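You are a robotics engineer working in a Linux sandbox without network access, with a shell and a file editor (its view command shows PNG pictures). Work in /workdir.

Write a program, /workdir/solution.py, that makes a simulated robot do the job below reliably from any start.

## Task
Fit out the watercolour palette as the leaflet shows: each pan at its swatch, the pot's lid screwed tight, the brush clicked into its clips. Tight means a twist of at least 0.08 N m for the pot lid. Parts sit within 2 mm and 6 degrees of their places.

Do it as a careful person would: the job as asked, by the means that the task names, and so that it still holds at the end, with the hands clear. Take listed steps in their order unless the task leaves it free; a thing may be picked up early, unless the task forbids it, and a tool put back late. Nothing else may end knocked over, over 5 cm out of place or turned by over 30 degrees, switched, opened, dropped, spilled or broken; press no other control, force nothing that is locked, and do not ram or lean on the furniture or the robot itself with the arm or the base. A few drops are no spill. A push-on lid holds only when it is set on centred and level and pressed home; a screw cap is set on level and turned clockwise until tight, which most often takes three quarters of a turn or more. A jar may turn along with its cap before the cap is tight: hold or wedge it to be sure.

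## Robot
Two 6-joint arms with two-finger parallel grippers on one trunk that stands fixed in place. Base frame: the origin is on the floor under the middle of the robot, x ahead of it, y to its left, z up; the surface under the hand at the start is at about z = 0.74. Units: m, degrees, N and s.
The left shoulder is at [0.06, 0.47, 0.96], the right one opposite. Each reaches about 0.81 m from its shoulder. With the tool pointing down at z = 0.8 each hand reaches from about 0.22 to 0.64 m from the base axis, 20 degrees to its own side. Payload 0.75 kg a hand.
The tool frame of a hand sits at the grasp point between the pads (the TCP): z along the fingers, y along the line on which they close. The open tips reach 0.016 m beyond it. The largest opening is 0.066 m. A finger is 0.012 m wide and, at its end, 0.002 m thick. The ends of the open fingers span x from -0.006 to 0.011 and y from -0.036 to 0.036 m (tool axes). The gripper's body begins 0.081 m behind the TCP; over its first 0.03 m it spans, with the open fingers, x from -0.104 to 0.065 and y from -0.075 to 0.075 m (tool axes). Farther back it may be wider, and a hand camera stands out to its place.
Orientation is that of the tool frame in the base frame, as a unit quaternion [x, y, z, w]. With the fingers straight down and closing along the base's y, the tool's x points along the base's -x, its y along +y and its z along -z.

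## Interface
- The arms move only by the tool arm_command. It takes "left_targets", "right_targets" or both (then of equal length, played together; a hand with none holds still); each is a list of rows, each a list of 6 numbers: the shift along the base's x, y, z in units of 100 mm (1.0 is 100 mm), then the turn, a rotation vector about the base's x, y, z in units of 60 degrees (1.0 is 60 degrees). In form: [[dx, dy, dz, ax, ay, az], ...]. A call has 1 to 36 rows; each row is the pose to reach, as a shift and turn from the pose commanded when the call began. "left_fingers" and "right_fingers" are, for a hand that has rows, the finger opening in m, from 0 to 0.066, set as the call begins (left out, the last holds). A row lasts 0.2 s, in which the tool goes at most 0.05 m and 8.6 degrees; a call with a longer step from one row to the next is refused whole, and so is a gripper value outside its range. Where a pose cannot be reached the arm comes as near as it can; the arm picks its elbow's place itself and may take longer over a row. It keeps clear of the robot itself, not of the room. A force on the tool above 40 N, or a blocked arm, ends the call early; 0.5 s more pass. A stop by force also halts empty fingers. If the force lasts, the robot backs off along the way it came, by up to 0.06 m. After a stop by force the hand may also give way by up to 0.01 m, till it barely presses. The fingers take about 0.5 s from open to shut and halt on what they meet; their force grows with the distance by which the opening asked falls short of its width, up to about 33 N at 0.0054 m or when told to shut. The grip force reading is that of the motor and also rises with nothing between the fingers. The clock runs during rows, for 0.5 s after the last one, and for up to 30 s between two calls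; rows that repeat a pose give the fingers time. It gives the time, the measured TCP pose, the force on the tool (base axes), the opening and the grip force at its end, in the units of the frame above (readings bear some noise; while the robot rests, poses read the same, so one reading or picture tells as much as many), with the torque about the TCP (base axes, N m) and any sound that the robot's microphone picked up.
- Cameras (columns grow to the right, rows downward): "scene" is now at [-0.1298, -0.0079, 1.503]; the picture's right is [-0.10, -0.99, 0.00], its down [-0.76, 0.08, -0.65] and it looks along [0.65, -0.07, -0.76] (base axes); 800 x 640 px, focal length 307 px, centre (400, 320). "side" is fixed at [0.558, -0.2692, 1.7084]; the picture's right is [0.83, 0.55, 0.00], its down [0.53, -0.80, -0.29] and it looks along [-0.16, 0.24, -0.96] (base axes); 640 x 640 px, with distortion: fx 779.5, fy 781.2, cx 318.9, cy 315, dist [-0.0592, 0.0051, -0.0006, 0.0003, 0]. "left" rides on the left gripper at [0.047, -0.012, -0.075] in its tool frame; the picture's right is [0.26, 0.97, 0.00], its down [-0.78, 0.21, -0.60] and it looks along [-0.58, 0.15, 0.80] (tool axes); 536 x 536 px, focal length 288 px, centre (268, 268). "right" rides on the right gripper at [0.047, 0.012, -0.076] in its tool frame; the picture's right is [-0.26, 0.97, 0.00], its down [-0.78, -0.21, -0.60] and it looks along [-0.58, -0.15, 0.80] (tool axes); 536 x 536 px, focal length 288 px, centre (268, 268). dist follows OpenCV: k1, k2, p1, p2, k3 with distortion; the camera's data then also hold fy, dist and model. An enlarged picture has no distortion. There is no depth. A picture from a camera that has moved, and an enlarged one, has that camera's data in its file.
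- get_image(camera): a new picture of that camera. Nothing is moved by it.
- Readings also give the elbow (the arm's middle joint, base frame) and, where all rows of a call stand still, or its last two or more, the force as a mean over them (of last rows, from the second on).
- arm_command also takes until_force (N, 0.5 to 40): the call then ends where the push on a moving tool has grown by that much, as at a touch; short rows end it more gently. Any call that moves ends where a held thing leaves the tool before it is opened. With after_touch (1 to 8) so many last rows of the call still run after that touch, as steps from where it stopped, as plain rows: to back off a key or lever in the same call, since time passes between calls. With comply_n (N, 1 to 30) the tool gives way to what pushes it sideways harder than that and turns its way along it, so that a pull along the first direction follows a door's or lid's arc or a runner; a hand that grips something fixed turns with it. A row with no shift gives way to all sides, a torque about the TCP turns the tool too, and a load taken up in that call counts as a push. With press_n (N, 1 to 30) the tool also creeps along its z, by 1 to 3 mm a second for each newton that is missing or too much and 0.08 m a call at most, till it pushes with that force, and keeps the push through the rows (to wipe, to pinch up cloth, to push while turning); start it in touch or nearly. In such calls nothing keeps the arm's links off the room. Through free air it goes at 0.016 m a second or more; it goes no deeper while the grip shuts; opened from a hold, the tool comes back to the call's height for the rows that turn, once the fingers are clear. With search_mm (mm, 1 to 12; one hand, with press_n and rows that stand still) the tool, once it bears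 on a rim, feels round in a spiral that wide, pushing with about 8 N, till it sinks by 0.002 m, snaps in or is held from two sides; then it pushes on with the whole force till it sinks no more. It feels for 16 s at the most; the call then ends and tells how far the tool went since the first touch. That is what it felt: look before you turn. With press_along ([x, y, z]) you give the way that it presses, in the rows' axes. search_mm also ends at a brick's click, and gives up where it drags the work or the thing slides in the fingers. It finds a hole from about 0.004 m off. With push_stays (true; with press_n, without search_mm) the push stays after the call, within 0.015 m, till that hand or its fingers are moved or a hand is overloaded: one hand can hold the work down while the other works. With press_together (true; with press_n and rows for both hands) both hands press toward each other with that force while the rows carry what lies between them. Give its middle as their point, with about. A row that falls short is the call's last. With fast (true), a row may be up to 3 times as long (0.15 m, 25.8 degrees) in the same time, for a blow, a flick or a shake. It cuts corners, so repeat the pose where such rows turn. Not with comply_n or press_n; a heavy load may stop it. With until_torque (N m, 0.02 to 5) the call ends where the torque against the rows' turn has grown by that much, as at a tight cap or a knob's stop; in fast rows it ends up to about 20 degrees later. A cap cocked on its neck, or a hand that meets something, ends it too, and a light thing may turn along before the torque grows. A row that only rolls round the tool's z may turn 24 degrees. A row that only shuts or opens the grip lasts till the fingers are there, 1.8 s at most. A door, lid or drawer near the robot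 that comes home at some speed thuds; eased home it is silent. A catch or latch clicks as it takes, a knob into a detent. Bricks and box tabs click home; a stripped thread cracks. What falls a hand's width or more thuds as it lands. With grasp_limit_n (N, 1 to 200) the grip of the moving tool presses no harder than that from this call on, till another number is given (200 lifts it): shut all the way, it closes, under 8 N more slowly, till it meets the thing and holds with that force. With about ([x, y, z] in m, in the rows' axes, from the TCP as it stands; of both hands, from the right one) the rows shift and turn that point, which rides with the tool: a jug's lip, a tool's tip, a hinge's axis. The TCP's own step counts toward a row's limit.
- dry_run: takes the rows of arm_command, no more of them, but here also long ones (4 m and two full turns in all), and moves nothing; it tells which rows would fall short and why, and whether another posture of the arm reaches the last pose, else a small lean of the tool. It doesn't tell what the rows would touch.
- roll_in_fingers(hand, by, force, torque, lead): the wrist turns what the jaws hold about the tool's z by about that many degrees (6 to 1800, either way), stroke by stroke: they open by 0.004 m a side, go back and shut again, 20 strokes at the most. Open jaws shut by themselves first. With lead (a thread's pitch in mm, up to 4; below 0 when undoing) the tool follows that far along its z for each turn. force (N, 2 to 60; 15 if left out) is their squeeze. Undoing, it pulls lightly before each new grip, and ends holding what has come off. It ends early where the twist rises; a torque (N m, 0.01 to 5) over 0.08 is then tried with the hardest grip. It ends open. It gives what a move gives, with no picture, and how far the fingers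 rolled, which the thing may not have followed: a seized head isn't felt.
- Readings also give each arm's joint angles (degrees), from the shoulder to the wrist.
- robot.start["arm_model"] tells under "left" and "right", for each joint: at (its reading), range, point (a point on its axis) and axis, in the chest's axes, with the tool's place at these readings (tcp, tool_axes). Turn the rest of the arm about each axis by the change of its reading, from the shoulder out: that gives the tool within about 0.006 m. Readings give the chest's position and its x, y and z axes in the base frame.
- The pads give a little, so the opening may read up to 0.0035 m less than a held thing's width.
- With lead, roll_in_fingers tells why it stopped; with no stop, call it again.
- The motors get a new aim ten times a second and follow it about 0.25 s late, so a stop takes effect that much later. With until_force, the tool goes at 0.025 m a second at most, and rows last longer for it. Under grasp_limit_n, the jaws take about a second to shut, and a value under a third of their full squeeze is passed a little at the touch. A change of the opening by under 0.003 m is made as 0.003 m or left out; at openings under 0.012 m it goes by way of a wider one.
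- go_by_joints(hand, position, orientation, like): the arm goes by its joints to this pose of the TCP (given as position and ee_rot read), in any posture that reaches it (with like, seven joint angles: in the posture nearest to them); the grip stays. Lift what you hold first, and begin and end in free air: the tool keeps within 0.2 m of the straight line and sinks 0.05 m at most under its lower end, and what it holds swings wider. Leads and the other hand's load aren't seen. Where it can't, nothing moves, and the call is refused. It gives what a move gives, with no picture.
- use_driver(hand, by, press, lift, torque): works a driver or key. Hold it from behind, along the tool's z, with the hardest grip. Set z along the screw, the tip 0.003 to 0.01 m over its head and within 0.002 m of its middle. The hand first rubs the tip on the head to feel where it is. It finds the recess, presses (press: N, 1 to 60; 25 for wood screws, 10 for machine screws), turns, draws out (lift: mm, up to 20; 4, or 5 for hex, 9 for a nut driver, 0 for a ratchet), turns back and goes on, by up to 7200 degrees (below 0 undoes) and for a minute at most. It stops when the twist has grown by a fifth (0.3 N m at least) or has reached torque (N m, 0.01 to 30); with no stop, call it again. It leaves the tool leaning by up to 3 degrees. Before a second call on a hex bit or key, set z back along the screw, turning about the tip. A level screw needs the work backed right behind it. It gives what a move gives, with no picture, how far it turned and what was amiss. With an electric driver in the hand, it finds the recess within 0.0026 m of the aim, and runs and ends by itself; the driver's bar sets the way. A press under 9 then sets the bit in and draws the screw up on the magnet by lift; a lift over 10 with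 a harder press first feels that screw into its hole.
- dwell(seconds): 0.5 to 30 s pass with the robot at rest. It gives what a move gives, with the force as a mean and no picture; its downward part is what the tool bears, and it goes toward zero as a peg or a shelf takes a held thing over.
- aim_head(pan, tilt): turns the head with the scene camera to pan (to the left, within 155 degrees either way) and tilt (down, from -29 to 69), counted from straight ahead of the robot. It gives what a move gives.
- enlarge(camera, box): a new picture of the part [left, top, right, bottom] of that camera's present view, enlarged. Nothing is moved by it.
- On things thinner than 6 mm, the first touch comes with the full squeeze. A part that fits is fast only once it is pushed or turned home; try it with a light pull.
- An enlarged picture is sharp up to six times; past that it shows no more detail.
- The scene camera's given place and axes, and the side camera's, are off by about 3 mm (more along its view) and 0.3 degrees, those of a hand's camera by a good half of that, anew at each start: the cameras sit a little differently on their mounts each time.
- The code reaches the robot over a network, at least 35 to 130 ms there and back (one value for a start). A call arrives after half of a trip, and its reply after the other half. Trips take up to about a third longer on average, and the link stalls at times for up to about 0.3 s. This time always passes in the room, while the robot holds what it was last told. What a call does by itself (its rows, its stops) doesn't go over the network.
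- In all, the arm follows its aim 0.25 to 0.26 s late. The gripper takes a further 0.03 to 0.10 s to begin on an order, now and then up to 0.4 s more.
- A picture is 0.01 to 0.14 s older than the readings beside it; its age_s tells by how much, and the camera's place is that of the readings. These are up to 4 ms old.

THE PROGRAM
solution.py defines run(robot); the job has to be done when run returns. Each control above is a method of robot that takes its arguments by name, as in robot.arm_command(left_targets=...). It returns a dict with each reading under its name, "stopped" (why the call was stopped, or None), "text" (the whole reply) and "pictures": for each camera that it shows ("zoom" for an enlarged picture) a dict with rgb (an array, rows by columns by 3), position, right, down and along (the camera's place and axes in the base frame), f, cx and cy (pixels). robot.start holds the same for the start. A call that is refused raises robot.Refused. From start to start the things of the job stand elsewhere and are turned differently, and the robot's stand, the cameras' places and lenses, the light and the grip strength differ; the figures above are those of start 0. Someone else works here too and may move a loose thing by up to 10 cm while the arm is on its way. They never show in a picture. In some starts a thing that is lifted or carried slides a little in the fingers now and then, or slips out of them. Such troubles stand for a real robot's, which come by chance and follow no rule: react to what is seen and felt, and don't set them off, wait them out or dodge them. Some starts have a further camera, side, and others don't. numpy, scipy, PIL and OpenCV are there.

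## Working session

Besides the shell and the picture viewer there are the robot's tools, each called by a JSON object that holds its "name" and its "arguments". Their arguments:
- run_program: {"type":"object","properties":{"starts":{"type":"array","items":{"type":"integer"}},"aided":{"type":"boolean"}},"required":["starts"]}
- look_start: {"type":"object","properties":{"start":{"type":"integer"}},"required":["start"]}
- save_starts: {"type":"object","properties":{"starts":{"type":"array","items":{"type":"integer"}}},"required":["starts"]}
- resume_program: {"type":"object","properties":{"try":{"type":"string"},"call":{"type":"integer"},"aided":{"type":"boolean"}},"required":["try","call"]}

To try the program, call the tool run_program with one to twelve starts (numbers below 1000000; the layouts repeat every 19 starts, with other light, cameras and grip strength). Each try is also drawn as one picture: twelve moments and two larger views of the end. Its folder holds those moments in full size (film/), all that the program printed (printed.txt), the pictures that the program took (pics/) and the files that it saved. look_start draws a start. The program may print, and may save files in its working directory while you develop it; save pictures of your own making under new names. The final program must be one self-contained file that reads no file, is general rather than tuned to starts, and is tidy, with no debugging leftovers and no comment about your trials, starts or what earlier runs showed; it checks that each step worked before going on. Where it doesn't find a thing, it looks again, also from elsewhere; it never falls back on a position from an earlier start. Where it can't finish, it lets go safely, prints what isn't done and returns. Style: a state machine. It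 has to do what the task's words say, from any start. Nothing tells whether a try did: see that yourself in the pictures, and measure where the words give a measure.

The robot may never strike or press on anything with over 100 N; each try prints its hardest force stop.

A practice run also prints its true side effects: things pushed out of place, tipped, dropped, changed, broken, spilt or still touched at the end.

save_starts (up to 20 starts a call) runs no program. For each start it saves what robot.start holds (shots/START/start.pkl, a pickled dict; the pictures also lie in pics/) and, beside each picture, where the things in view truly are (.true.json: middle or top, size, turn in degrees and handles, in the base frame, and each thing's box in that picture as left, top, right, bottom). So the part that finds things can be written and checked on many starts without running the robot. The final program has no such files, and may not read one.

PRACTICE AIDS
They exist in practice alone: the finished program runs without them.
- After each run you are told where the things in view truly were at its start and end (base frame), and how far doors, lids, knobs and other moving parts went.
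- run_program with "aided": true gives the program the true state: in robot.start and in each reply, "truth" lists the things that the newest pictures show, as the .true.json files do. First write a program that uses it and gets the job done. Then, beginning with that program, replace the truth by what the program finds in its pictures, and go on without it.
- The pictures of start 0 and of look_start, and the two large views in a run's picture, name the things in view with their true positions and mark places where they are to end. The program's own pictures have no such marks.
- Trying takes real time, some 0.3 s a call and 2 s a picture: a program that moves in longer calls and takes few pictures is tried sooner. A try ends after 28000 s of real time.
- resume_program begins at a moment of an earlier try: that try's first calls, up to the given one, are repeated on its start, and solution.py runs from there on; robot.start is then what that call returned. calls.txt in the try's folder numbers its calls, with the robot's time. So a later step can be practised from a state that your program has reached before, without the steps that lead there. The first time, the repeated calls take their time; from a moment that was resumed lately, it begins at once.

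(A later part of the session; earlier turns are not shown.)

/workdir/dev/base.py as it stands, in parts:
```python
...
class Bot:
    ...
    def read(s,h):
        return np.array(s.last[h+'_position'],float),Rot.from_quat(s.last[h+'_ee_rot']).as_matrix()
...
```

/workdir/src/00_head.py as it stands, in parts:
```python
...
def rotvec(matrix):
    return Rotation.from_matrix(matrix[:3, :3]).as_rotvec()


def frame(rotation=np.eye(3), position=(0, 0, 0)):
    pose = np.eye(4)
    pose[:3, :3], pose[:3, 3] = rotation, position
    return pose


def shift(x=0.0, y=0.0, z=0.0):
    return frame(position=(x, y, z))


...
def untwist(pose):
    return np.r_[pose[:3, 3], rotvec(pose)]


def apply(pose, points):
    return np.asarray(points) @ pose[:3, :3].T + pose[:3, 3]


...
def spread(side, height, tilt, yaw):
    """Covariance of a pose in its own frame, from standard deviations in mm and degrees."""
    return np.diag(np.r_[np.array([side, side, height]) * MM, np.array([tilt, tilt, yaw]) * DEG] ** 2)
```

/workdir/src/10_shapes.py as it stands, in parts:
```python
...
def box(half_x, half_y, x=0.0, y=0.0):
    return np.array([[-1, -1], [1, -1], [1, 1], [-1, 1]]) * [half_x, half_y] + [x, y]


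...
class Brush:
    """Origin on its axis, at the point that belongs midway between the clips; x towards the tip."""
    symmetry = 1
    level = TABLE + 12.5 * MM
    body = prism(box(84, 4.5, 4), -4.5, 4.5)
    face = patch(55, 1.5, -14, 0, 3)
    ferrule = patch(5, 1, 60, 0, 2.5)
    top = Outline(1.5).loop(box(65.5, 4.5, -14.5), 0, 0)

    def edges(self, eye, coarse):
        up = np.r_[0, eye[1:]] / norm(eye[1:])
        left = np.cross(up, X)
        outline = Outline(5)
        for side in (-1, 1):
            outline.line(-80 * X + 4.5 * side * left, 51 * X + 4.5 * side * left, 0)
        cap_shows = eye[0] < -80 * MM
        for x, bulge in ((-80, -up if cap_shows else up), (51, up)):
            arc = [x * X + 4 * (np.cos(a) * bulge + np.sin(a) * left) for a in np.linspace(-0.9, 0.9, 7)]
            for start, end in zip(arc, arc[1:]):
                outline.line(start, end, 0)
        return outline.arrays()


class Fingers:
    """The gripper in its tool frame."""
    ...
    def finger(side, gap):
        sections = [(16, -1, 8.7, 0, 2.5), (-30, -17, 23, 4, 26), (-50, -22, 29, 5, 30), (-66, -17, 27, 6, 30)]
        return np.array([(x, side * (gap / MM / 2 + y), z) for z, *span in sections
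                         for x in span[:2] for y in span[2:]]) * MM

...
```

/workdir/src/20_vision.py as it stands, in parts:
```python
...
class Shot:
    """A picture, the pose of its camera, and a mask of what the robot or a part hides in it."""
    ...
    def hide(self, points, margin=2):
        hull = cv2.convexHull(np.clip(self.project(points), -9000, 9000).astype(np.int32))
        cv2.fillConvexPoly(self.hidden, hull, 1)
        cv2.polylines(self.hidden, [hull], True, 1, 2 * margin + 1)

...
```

```bash
cd /workdir
cat > src/30_arm.py <<'EOF'
# ---------------------------------------------------------------- the arms

DOWN = frame(np.diag([-1.0, 1, -1]))
WIDE_OPEN = 0.066
CAMERA_MOUNTS = {
    "left": frame(Rotation.from_quat([-0.249, -0.1915, 0.5789, 0.7525]).as_matrix(), (0.0473, -0.0126, -0.0755)),
    "right": frame(Rotation.from_quat([-0.1915, -0.249, 0.7525, 0.5789]).as_matrix(), (0.0473, 0.0126, -0.0755)),
}


class Trouble(Exception):
    """A step did not work."""


def about_y(angle):
    c, s = np.cos(angle), np.sin(angle)
    return np.array([[c, 0, s], [0, 1, 0], [-s, 0, c]])


def about_z(angle):
    c, s = np.cos(angle), np.sin(angle)
    return np.array([[c, -s, 0], [s, c, 0], [0, 0, 1]])


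def wrapped(angle):
    return (angle + np.pi) % (2 * np.pi) - np.pi


class Link:
    """The robot and its newest readings."""

    def __init__(self, robot):
        self.robot, self.now = robot, robot.start

    def call(self, name, **arguments):
        reply = getattr(self.robot, name)(**arguments)
        if "left_position" in reply:
            self.now = reply
        return reply

    def picture(self, camera, box=None):
        if box is None:
            return self.call("get_image", camera=camera)["pictures"][camera]
        return self.call("enlarge", camera=camera, box=[int(edge) for edge in box])["pictures"]["zoom"]


class Arm:
    """One arm with its hand camera. Poses are true ones: the readings, corrected by what it has seen.

    The joints sag and stick, so each is aimed past its goal by its sag and its play.
    """
    PLAY = np.array([0.13, 0.66, 0.44, 0.15, 0.25, 0.18]) * DEG
    LOWEST = np.array([-120, -60, 5, -110, 15, -173]) * DEG
    HIGHEST = np.array([120, 69.5, 170, 110, 124, 173]) * DEG

    def __init__(self, link, hand):
        self.link, self.hand = link, hand
        start = link.robot.start
        model = start["arm_model"][hand]
        points = np.array(model["point"] + [model["tcp"]]) + start["chest position"]
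        self.shoulder = points[1]
        self.upper, self.fore, self.length = norm(np.diff(points[[1, 3, 5, 7]], axis=0), axis=1)
        self.crank = np.arccos((points[3, 2] - points[1, 2]) / self.upper) - model["at"][1] * DEG
        self.errors = np.zeros(9)
        self.doubt = np.diag(np.r_[np.array([1.3, 0.8, 0.9, 3.5, 3, 3.5]) * DEG, np.array([6, 4, 2]) * MM] ** 2)
        self.mount = CAMERA_MOUNTS[hand]
        self.wish = self.joints
        self.aim = self.wish + np.array([0, -0.73, -0.08, 0, -0.07, 0]) * DEG
        self.in_hand = None
        self.held = None

    # kinematics

    def forward(self, q):
        base = about_z(q[0])
        forearm = base @ about_y(q[1] + q[2])
        tool = forearm @ about_z(q[3]) @ about_y(q[4]) @ about_z(q[5])
        elbow = self.shoulder + self.upper * (base @ about_y(q[1] + self.crank))[:, 2]
        return frame(tool, elbow + self.fore * forearm[:, 2] + self.length * tool[:, 2])

    def inverse(self, pose):
        wrist = pose[:3, 3] - self.length * pose[:3, 2] - self.shoulder
        a, b, d = self.upper, self.fore, norm(wrist)
        azimuth, polar = np.arctan2(wrist[1], wrist[0]), np.arccos(wrist[2] / d)
        upper = polar - np.arccos(min(1, (a * a + d * d - b * b) / (2 * a * d)))
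        fore = polar + np.arccos(min(1, (b * b + d * d - a * a) / (2 * b * d)))
        r = (about_z(azimuth) @ about_y(fore)).T @ pose[:3, :3]
        return np.array([azimuth, upper - self.crank, fore - upper + self.crank, np.arctan2(r[1, 2], r[0, 2]),
                         np.arccos(np.clip(r[2, 2], -1, 1)), np.arctan2(r[2, 1], -r[2, 0])])

    def true_pose(self, q, errors):
        return shift(*errors[6:]) @ self.forward(q + errors[:6])

    def solve(self, pose):
        """The joint readings at which the tool truly has this pose."""
        return wrapped(self.inverse(shift(*-self.errors[6:]) @ pose) - self.errors[:6])

    def strain(self, pose):
        """0 for an easy pose, growing towards the joints' limits; infinite with too little to spare."""
        q = self.solve(pose)
        spare = np.minimum(q - self.LOWEST, self.HIGHEST - q)
        return np.inf if spare.min() < 3 * DEG else (np.maximum(0, 1.5 - spare / (10 * DEG)) ** 2).sum()

    def sag(self, q):
        upper, fore = np.sin(q[1] + self.crank), np.sin(q[1] + q[2])
        tool = self.forward(q)[:2, 2] @ [np.cos(q[0]), np.sin(q[0])]
        return np.array([0, -1.14 * upper - 0.32 * fore + 0.16 * tool, -0.26 * fore - 0.51 * tool,
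                         0, -0.28 * tool, 0]) * DEG

    # readings

    @property
    def joints(self):
        now = self.link.now
        return self.inverse(frame(Rotation.from_quat(now[self.hand + "_ee_rot"]).as_matrix(),
                                  now[self.hand + "_position"]))

    @property
    def pose(self):
        return self.true_pose(self.joints, self.errors)

    @property
    def gap(self):
        return self.link.now[self.hand + "_finger_gap"]

    # seeing

    def find_mount(self, picture):
        """Where the camera sits, from the open fingertips in its picture; tells whether they were found."""
        shot = Shot(picture, CAMERA_MOUNTS[self.hand])
        starts = [shift(x, y) for x, y in itertools.product((0, -2.5 * MM, 2.5 * MM), repeat=2)]
        fit = best_fit(shot, Fingers, np.eye(4), spread(1.5, 1.5, 0.12, 0.12), starts)
        if fit.support > 0.8:
            self.mount = inv(fit.pose) @ shot.pose
        return fit.support > 0.8

    def shoot(self):
        picture = self.link.picture(self.hand)
        shot = Shot(picture, self.pose @ self.mount)
        for side in (-1, 1):
            shot.hide(apply(self.pose, Fingers.finger(side, self.gap)))
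        return shot

    def learn(self, fit, known, covariance):
        """Refine the joint offsets by a thing just seen, whose pose is known so well; gives its pose anew."""
        q, relative = self.joints, inv(self.pose) @ fit.pose

        def misfit(errors):
            return untwist(inv(known) @ self.true_pose(q, errors) @ relative)

        noise = inv(fit.info + np.eye(6)) + covariance + spread(0.8, 0.8, 0.2, 0.15)
        slope = np.stack([(misfit(self.errors + step) - misfit(self.errors)) / 1e-5 for step in np.eye(9) * 1e-5], 1)
        gain = self.doubt @ slope.T @ inv(slope @ self.doubt @ slope.T + noise)
        self.errors = self.errors - gain @ misfit(self.errors)
        self.doubt = self.doubt - gain @ slope @ self.doubt
        self.doubt += np.diag(np.r_[np.full(6, 0.03 * DEG), np.full(3, 0.2 * MM)] ** 2)
        return self.pose @ relative

    # moving

    def sweep(self, start, end):
        """Poses between two, the wrist going straight while the hand turns the way that its roll allows."""
        change = self.solve(end) - self.solve(start)
        yaw = np.arctan2(end[1, 1], end[0, 1]) - np.arctan2(start[1, 1], start[0, 1])
        yaw = change[0] - change[5] + wrapped(yaw - change[0] + change[5])
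        rest = rotvec(about_z(-yaw) @ end[:3, :3] @ start[:3, :3].T)
        first, last = (pose[:3, 3] - self.length * pose[:3, 2] * [1, 1, 0] for pose in (start, end))
        count = int(max(norm(last - first) / 0.03, np.hypot(yaw, norm(rest)) / (6.5 * DEG))) + 1
        poses = []
        for share in np.arange(1, count + 1) / count:
            tool = about_z(share * yaw) @ rot(share * rest) @ start[:3, :3]
            poses.append(frame(tool, first + share * (last - first) + self.length * tool[:, 2] * [1, 1, 0]))
        return poses

    def follow(self, poses, pressing=False, **options):
        """Go through these poses. While pressing, go on from the last goal instead of from the reading."""
        wish = self.wish if pressing else self.joints
        slack = self.aim - wish - self.sag(wish)
        aims = []
        for goal in map(self.solve, poses):
            if (goal < self.LOWEST).any() or (goal > self.HIGHEST).any():
                raise Trouble(f"the {self.hand} hand can't reach its goal")
            band = self.PLAY + np.maximum(0, abs(slack) - self.PLAY) * np.exp(-abs(goal - wish) / (3 * DEG))
            slack = np.clip(slack + 12 * (goal - wish), np.where(slack < 0, -band, -self.PLAY),
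                            np.where(slack > 0, band, self.PLAY))
            aims.append(goal + self.sag(goal) + slack)
            wish = goal
        self.wish = wish
        while aims:
            rows, reached = self.rows_towards(aims)
            reply = self.command(rows, **options)
            if reply["stopped"]:
                return reply
            self.aim = reached
        return reply

    def rows_towards(self, aims):
        """Takes as many aims off the list as fit into one call; gives their rows and the last of them."""
        origin, reached, rows = self.forward(self.aim), self.aim, [np.zeros(6)]
        while aims and len(rows) <= 36 and norm(rows[-1][3:]) < 2.5:
            pose = self.forward(aims[0])
            row = np.r_[(pose[:3, 3] - origin[:3, 3]) * 10, rotvec(pose @ inv(origin)) / (60 * DEG)]
            if norm((row - rows[-1])[:3]) > 0.49 or norm((row - rows[-1])[3:]) > 0.141:
                aims.insert(0, (reached + aims[0]) / 2)
            else:
                rows.append(row)
                reached = aims.pop(0)
        return rows[1:], reached

    def command(self, rows, fingers=None, **options):
        options[self.hand + "_targets"] = np.asarray(rows, float).tolist()
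        if fingers is not None:
            options[self.hand + "_fingers"] = float(np.clip(fingers, 0, WIDE_OPEN))
        reply = self.link.call("arm_command", **options)
        if reply["stopped"]:
            self.wish = self.joints
            self.aim = self.wish + self.sag(self.wish)
        return reply

    def go(self, *goals, pressing=False, **options):
        """Go through these poses on straight ways."""
        poses = [self.true_pose(self.wish, self.errors) if pressing else self.pose]
        for goal in goals:
            poses += self.sweep(poses[-1], goal)
        reply = self.follow(poses[1:], pressing, **options)
        if reply["stopped"]:
            raise Trouble(f"the {self.hand} hand was stopped: {reply['stopped']}")

    def settle(self, goal, within, tries=4):
        """Go to a pose nearby and correct until the tool is this close to it."""
        for _ in range(tries):
            off = untwist(inv(goal) @ self.pose)
            if norm(off[:3]) < within and norm(off[3:]) < within / 0.07:
                return
            self.go(goal)

    def set_fingers(self, opening, **options):
        self.command([np.zeros(6)], opening, **options)


EOF
python3 - <<'EOF'
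s=open('/workdir/src/10_shapes.py').read()
s=s.replace("box(65.5, 4.5, -14.5)","box(66, 4.5, -14)").replace("-80 * X + 4.5 * side * left, 51 * X","-80 * X + 4.5 * side * left, 52 * X").replace("(51, up))","(52, up))")
open('/workdir/src/10_shapes.py','w').write(s)
EOF
cat src/10_shapes.py | sed -n 55,190p
```

```text
NEAR, FAR = (0, 1), (-1, 0)


class Palette:
    """Origin in the middle of its top face; x runs from the first swatch to the last."""
    symmetry = 1
    level = PALETTE_TOP
    columns = (np.arange(8) - 3.5) * 28
    body = prism(box(120, 110), -14, 0)
    recesses = [box(12.4, 18.4, x, -2) for x in columns] + [box(51, 21, -50, -54), ring(22.2, 12, 75, -58)]
    swatches = [patch(8, 10, x, 43) for x in columns]
    card = np.vstack([patch(0.5, 20, x + 14, 60) for x in columns[:-1]])

    def __init__(self):
        self.top = self.printed(Outline(3))
        for recess in self.recesses:
            self.top.loop(recess, 0, 0)

    def printed(self, outline):
        outline.loop(box(114.1, 40.1, 0, 63.95), 0.4, 1)
        for x in self.columns:
            corners = np.c_[box(11.35, 15, x, 43.75), np.full(4, 0.4)]
            for k in (3, 0, 1):
                outline.line(corners[k], corners[(k + 1) % 4], -1)
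        outline.line((120, -82, 0), (120, 110, 0), 0).line((120, 110, 0), (-120, 110, 0), 0)
        return outline.line((-120, 110, 0), (-120, -82, 0), 0).line((-120, -109.6, -5.3), (120, -109.6, -5.3), 0)

    def edges(self, eye, coarse):
        outline = self.printed(Outline(4, eye))
        if not coarse:
            for recess in self.recesses:
                outline.loop(recess, 0, -1, (-1, -0.15))
            for x in (-120, 120):
                outline.line((x, -110, -5), (x, -82, -5), 0)
            if eye[1] < -0.11:
                outline.line((-120, -82, 0), (120, -82, 0), 1)
        return outline.arrays()


class Pan:
    symmetry = 2
    level = TABLE + 13.5 * MM
    body = prism(box(12, 18), -13.5, 0.5)
    face = patch(7, 13)
    top = Outline(1.5).loop(box(12, 18), 0, 1).loop(box(10.5, 16.5), 0, -1)

    def edges(self, eye, coarse):
        outline, paint = Outline(2, eye).loop(box(11.86, 17.86), 0, 1), box(10.45, 16.47)
        return outline.loop(paint, 0, -1, NEAR).loop(paint, 0.5, -1, FAR).arrays()


class Dish:
    symmetry = 2
    level = TABLE + 16 * MM
    body = prism(box(50, 20), -16, 0)
    face = np.vstack([patch(45, 1, 0, y) for y in (-17, 17)])

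    def __init__(self):
        self.top = self.outline(Outline(2))

    @staticmethod
    def outline(outline):
        for x in (-32, 0, 32):
            outline.loop(ring(13.45, 24, x), 0, -1)
        return outline.loop(box(50, 20), 0, 1)

    def edges(self, eye, coarse):
        return self.outline(Outline(3, eye)).arrays()


class Pot:
    symmetry = 0
    level = TABLE + 39 * MM
    body = np.vstack([prism(ring(20.6, 16), -39, -11), prism(ring(17.6, 16), -11, 0)])
    face = prism(ring(16.5), 0, 0)
    top = Outline(1.5).loop(ring(17.6, 48), 0, 0).loop(ring(15.4, 48), 0, 0)

    def edges(self, eye, coarse):
        outline = Outline(3, eye).loop(ring(17.6), 0, 0).loop(ring(15.4), 0, 0)
        return outline.loop(ring(20.6), -11, 0, (0.05, 1)).loop(ring(17.6), -9.5, 0, (0.2, 1)).arrays()


class Lid:
    symmetry = 0
    level = TABLE + 13 * MM
    body = prism(ring(21.5, 16), -13, 0)
    face = patch(12, 12)
    top = Outline(1.5).loop(ring(21, 48), 0, 0)

    def edges(self, eye, coarse):
        outline = Outline(3, eye).loop(ring(21.4), -0.7, -1, FAR).loop(ring(21.4), -12.6, -1, (0.1, 1))
        return outline.loop(ring(20.5), 0, 1, (0.1, 1)).arrays()


class Brush:
    """Origin on its axis, at the point that belongs midway between the clips; x towards the tip."""
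    symmetry = 1
    level = TABLE + 12.5 * MM
    body = prism(box(84, 4.5, 4), -4.5, 4.5)
    face = patch(55, 1.5, -14, 0, 3)
    ferrule = patch(5, 1, 60, 0, 2.5)
    top = Outline(1.5).loop(box(66, 4.5, -14), 0, 0)

    def edges(self, eye, coarse):
        up = np.r_[0, eye[1:]] / norm(eye[1:])
        left = np.cross(up, X)
        outline = Outline(5)
        for side in (-1, 1):
            outline.line(-80 * X + 4.5 * side * left, 52 * X + 4.5 * side * left, 0)
        cap_shows = eye[0] < -80 * MM
        for x, bulge in ((-80, -up if cap_shows else up), (52, up)):
            arc = [x * X + 4 * (np.cos(a) * bulge + np.sin(a) * left) for a in np.linspace(-0.9, 0.9, 7)]
            for start, end in zip(arc, arc[1:]):
                outline.line(start, end, 0)
        return outline.arrays()


class Fingers:
    """The gripper in its tool frame."""
    tip = 16 * MM
    pad = 3.8 * MM

    @staticmethod
    def finger(side, gap):
        sections = [(16, -1, 8.7, 0, 2.5), (-30, -17, 23, 4, 26), (-50, -22, 29, 5, 30), (-66, -17, 27, 6, 30)]
        return np.array([(x, side * (gap / MM / 2 + y), z) for z, *span in sections
                         for x in span[:2] for y in span[2:]]) * MM

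    @staticmethod
    def edges(eye, coarse):
        outline = Outline(1.5)
        for side in (-1, 1):
            corners = [(-10, 35.5, -9), (-1, 33, 16), (8.66, 33, 16), (8.66, 36.05, 16), (12.8, 44.2, -4)]
            corners = np.array(corners) * [1, side, 1]
            for k in (0, 1, 3):
                outline.line(corners[k], corners[k + 1], side)
```

```bash
cd /workdir; ls; ls src dev runs; wc -l src/*.py; cat src/00_head.py src/10_shapes.py
```

```text
dev
lay.py
pics
runs
shots
solution.py
src
start0
v
dev:
base.py
bundle.py
cal.py
core.py
e1.py
e2.py
e3.py
f1.py
f2.py
f3.py
g1.py
g2.pkl
g2.py
g3.py
g4.py
j1.py
j2.py
j3.py
kin0.py
mont.py
t1.py
t10.py
t11.py
t2.py
t3.py
t4.pkl
t4.py
t5.py
t6.py
t7.pkl
t7.py
t8.py
t9.py
u.py

runs:
002_start0
003_start0
004_start0
004_start11
004_start8
005_start1
005_start13
005_start16
005_start3
005_start4
005_start7
006_start0

src:
00_head.py
10_shapes.py
20_vision.py
30_arm.py
   74 src/00_head.py
  196 src/10_shapes.py
  136 src/20_vision.py
  240 src/30_arm.py
  646 total
"""Fit out the watercolour palette: pans, mixing dish, pot, lid and brush, in the leaflet's order.

The head camera finds the things. Each hand camera then measures a part against the fingers and
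against its place by fitting edge models to the picture, which also calibrates that arm.
Poses are 4x4 matrices in metres; shapes are written down in millimetres.
"""
import itertools

import cv2
import numpy as np
from scipy.ndimage import gaussian_filter1d, maximum_filter
from scipy.optimize import linear_sum_assignment
from scipy.spatial.transform import Rotation

MM = 0.001
DEG = np.pi / 180
X, Y, Z = np.eye(3)
inv = np.linalg.inv
norm = np.linalg.norm


# ---------------------------------------------------------------- poses

def rot(vector):
    return cv2.Rodrigues(np.asarray(vector, float))[0]


def rotvec(matrix):
    return Rotation.from_matrix(matrix[:3, :3]).as_rotvec()


def frame(rotation=np.eye(3), position=(0, 0, 0)):
    pose = np.eye(4)
    pose[:3, :3], pose[:3, 3] = rotation, position
    return pose


def shift(x=0.0, y=0.0, z=0.0):
    return frame(position=(x, y, z))


def turn(axis, angle):
    return frame(rot(np.asarray(axis) * angle))


def flat(x, y, z, yaw):
    return frame(rot(Z * yaw), (x, y, z))


def twist(vector):
    return frame(rot(vector[3:]), vector[:3])


def untwist(pose):
    return np.r_[pose[:3, 3], rotvec(pose)]


def apply(pose, points):
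    return np.asarray(points) @ pose[:3, :3].T + pose[:3, 3]


def yaw_of(pose):
    return np.arctan2(pose[1, 0], pose[0, 0])


def tilt_of(pose):
    return np.arccos(np.clip(pose[2, 2], -1, 1))


def spread(side, height, tilt, yaw):
    """Covariance of a pose in its own frame, from standard deviations in mm and degrees."""
    return np.diag(np.r_[np.array([side, side, height]) * MM, np.array([tilt, tilt, yaw]) * DEG] ** 2)


# ---------------------------------------------------------------- the things

TABLE = 0.740
PALETTE_TOP = 0.754


def box(half_x, half_y, x=0.0, y=0.0):
    return np.array([[-1, -1], [1, -1], [1, 1], [-1, 1]]) * [half_x, half_y] + [x, y]


def ring(radius, corners=32, x=0.0, y=0.0):
    angles = np.arange(corners) * 2 * np.pi / corners
    return np.stack([np.cos(angles), np.sin(angles)], 1) * radius + [x, y]


def prism(corners, bottom, top):
    return np.vstack([np.c_[corners, np.full(len(corners), z)] for z in (bottom, top)]) * MM


def patch(half_x, half_y, x=0.0, y=0.0, z=0.0):
    grid = itertools.product(np.linspace(-half_x, half_x, 7), np.linspace(-half_y, half_y, 7), [0])
    return (np.array(list(grid)) + [x, y, z]) * MM


class Outline:
    """Points along edges. Sign 1: brighter on the left of the way, as seen; -1: darker; 0: either."""

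    def __init__(self, spacing, eye=(0, 0, 1)):
        self.spacing, self.eye, self.rows = spacing, np.array(eye) / MM, []

    def line(self, start, end, sign):
        start, end = np.array(start, float), np.array(end, float)
        length = norm(end - start)
        count = max(1, int(length / self.spacing - 0.5))
        offsets = (np.arange(count) - (count - 1) / 2) * self.spacing
        way = (end - start) / length
        self.rows.append(np.c_[((start + end) / 2 + offsets[:, None] * way) * MM,
                               np.tile(np.r_[way, sign], (count, 1))])
        return self

    def loop(self, corners, z, sign, facing=(-1, 1)):
        """The sides of an anticlockwise polygon whose outsides face the eye by a cosine in this range."""
        for start, end in zip(corners, np.roll(corners, -1, 0)):
            view = self.eye - np.r_[(start + end) / 2, z]
            outward = np.array([end[1] - start[1], start[0] - end[0], 0])
            if facing[0] <= view @ outward / (norm(view) * norm(outward)) <= facing[1]:
                self.line((*start, z), (*end, z), sign)
        return self

    def arrays(self):
        rows = np.vstack(self.rows)
        return rows[:, :3], rows[:, 3:6], rows[:, 6]


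NEAR, FAR = (0, 1), (-1, 0)


class Palette:
    """Origin in the middle of its top face; x runs from the first swatch to the last."""
    symmetry = 1
    level = PALETTE_TOP
    columns = (np.arange(8) - 3.5) * 28
    body = prism(box(120, 110), -14, 0)
    recesses = [box(12.4, 18.4, x, -2) for x in columns] + [box(51, 21, -50, -54), ring(22.2, 12, 75, -58)]
    swatches = [patch(8, 10, x, 43) for x in columns]
    card = np.vstack([patch(0.5, 20, x + 14, 60) for x in columns[:-1]])

    def __init__(self):
        self.top = self.printed(Outline(3))
        for recess in self.recesses:
            self.top.loop(recess, 0, 0)

    def printed(self, outline):
        outline.loop(box(114.1, 40.1, 0, 63.95), 0.4, 1)
        for x in self.columns:
            corners = np.c_[box(11.35, 15, x, 43.75), np.full(4, 0.4)]
            for k in (3, 0, 1):
                outline.line(corners[k], corners[(k + 1) % 4], -1)
        outline.line((120, -82, 0), (120, 110, 0), 0).line((120, 110, 0), (-120, 110, 0), 0)
        return outline.line((-120, 110, 0), (-120, -82, 0), 0).line((-120, -109.6, -5.3), (120, -109.6, -5.3), 0)

    def edges(self, eye, coarse):
        outline = self.printed(Outline(4, eye))
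        if not coarse:
            for recess in self.recesses:
                outline.loop(recess, 0, -1, (-1, -0.15))
            for x in (-120, 120):
                outline.line((x, -110, -5), (x, -82, -5), 0)
            if eye[1] < -0.11:
                outline.line((-120, -82, 0), (120, -82, 0), 1)
        return outline.arrays()


class Pan:
    symmetry = 2
    level = TABLE + 13.5 * MM
    body = prism(box(12, 18), -13.5, 0.5)
    face = patch(7, 13)
    top = Outline(1.5).loop(box(12, 18), 0, 1).loop(box(10.5, 16.5), 0, -1)

    def edges(self, eye, coarse):
        outline, paint = Outline(2, eye).loop(box(11.86, 17.86), 0, 1), box(10.45, 16.47)
        return outline.loop(paint, 0, -1, NEAR).loop(paint, 0.5, -1, FAR).arrays()


class Dish:
    symmetry = 2
    level = TABLE + 16 * MM
    body = prism(box(50, 20), -16, 0)
    face = np.vstack([patch(45, 1, 0, y) for y in (-17, 17)])

    def __init__(self):
        self.top = self.outline(Outline(2))

    @staticmethod
    def outline(outline):
        for x in (-32, 0, 32):
            outline.loop(ring(13.45, 24, x), 0, -1)
        return outline.loop(box(50, 20), 0, 1)

    def edges(self, eye, coarse):
        return self.outline(Outline(3, eye)).arrays()


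class Pot:
    symmetry = 0
    level = TABLE + 39 * MM
    body = np.vstack([prism(ring(20.6, 16), -39, -11), prism(ring(17.6, 16), -11, 0)])
    face = prism(ring(16.5), 0, 0)
    top = Outline(1.5).loop(ring(17.6, 48), 0, 0).loop(ring(15.4, 48), 0, 0)

    def edges(self, eye, coarse):
        outline = Outline(3, eye).loop(ring(17.6), 0, 0).loop(ring(15.4), 0, 0)
        return outline.loop(ring(20.6), -11, 0, (0.05, 1)).loop(ring(17.6), -9.5, 0, (0.2, 1)).arrays()


class Lid:
    symmetry = 0
    level = TABLE + 13 * MM
    body = prism(ring(21.5, 16), -13, 0)
    face = patch(12, 12)
    top = Outline(1.5).loop(ring(21, 48), 0, 0)

    def edges(self, eye, coarse):
        outline = Outline(3, eye).loop(ring(21.4), -0.7, -1, FAR).loop(ring(21.4), -12.6, -1, (0.1, 1))
        return outline.loop(ring(20.5), 0, 1, (0.1, 1)).arrays()


class Brush:
    """Origin on its axis, at the point that belongs midway between the clips; x towards the tip."""
    symmetry = 1
    level = TABLE + 12.5 * MM
    body = prism(box(84, 4.5, 4), -4.5, 4.5)
    face = patch(55, 1.5, -14, 0, 3)
    ferrule = patch(5, 1, 60, 0, 2.5)
    top = Outline(1.5).loop(box(66, 4.5, -14), 0, 0)

    def edges(self, eye, coarse):
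        up = np.r_[0, eye[1:]] / norm(eye[1:])
        left = np.cross(up, X)
        outline = Outline(5)
        for side in (-1, 1):
            outline.line(-80 * X + 4.5 * side * left, 52 * X + 4.5 * side * left, 0)
        cap_shows = eye[0] < -80 * MM
        for x, bulge in ((-80, -up if cap_shows else up), (52, up)):
            arc = [x * X + 4 * (np.cos(a) * bulge + np.sin(a) * left) for a in np.linspace(-0.9, 0.9, 7)]
            for start, end in zip(arc, arc[1:]):
                outline.line(start, end, 0)
        return outline.arrays()


class Fingers:
    """The gripper in its tool frame."""
    tip = 16 * MM
    pad = 3.8 * MM

    @staticmethod
    def finger(side, gap):
        sections = [(16, -1, 8.7, 0, 2.5), (-30, -17, 23, 4, 26), (-50, -22, 29, 5, 30), (-66, -17, 27, 6, 30)]
        return np.array([(x, side * (gap / MM / 2 + y), z) for z, *span in sections
                         for x in span[:2] for y in span[2:]]) * MM

    @staticmethod
    def edges(eye, coarse):
        outline = Outline(1.5)
        for side in (-1, 1):
            corners = [(-10, 35.5, -9), (-1, 33, 16), (8.66, 33, 16), (8.66, 36.05, 16), (12.8, 44.2, -4)]
            corners = np.array(corners) * [1, side, 1]
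            for k in (0, 1, 3):
                outline.line(corners[k], corners[k + 1], side)
        return outline.arrays()


PALETTE, PAN, DISH, POT, LID, BRUSH = Palette(), Pan(), Dish(), Pot(), Lid(), Brush()
```

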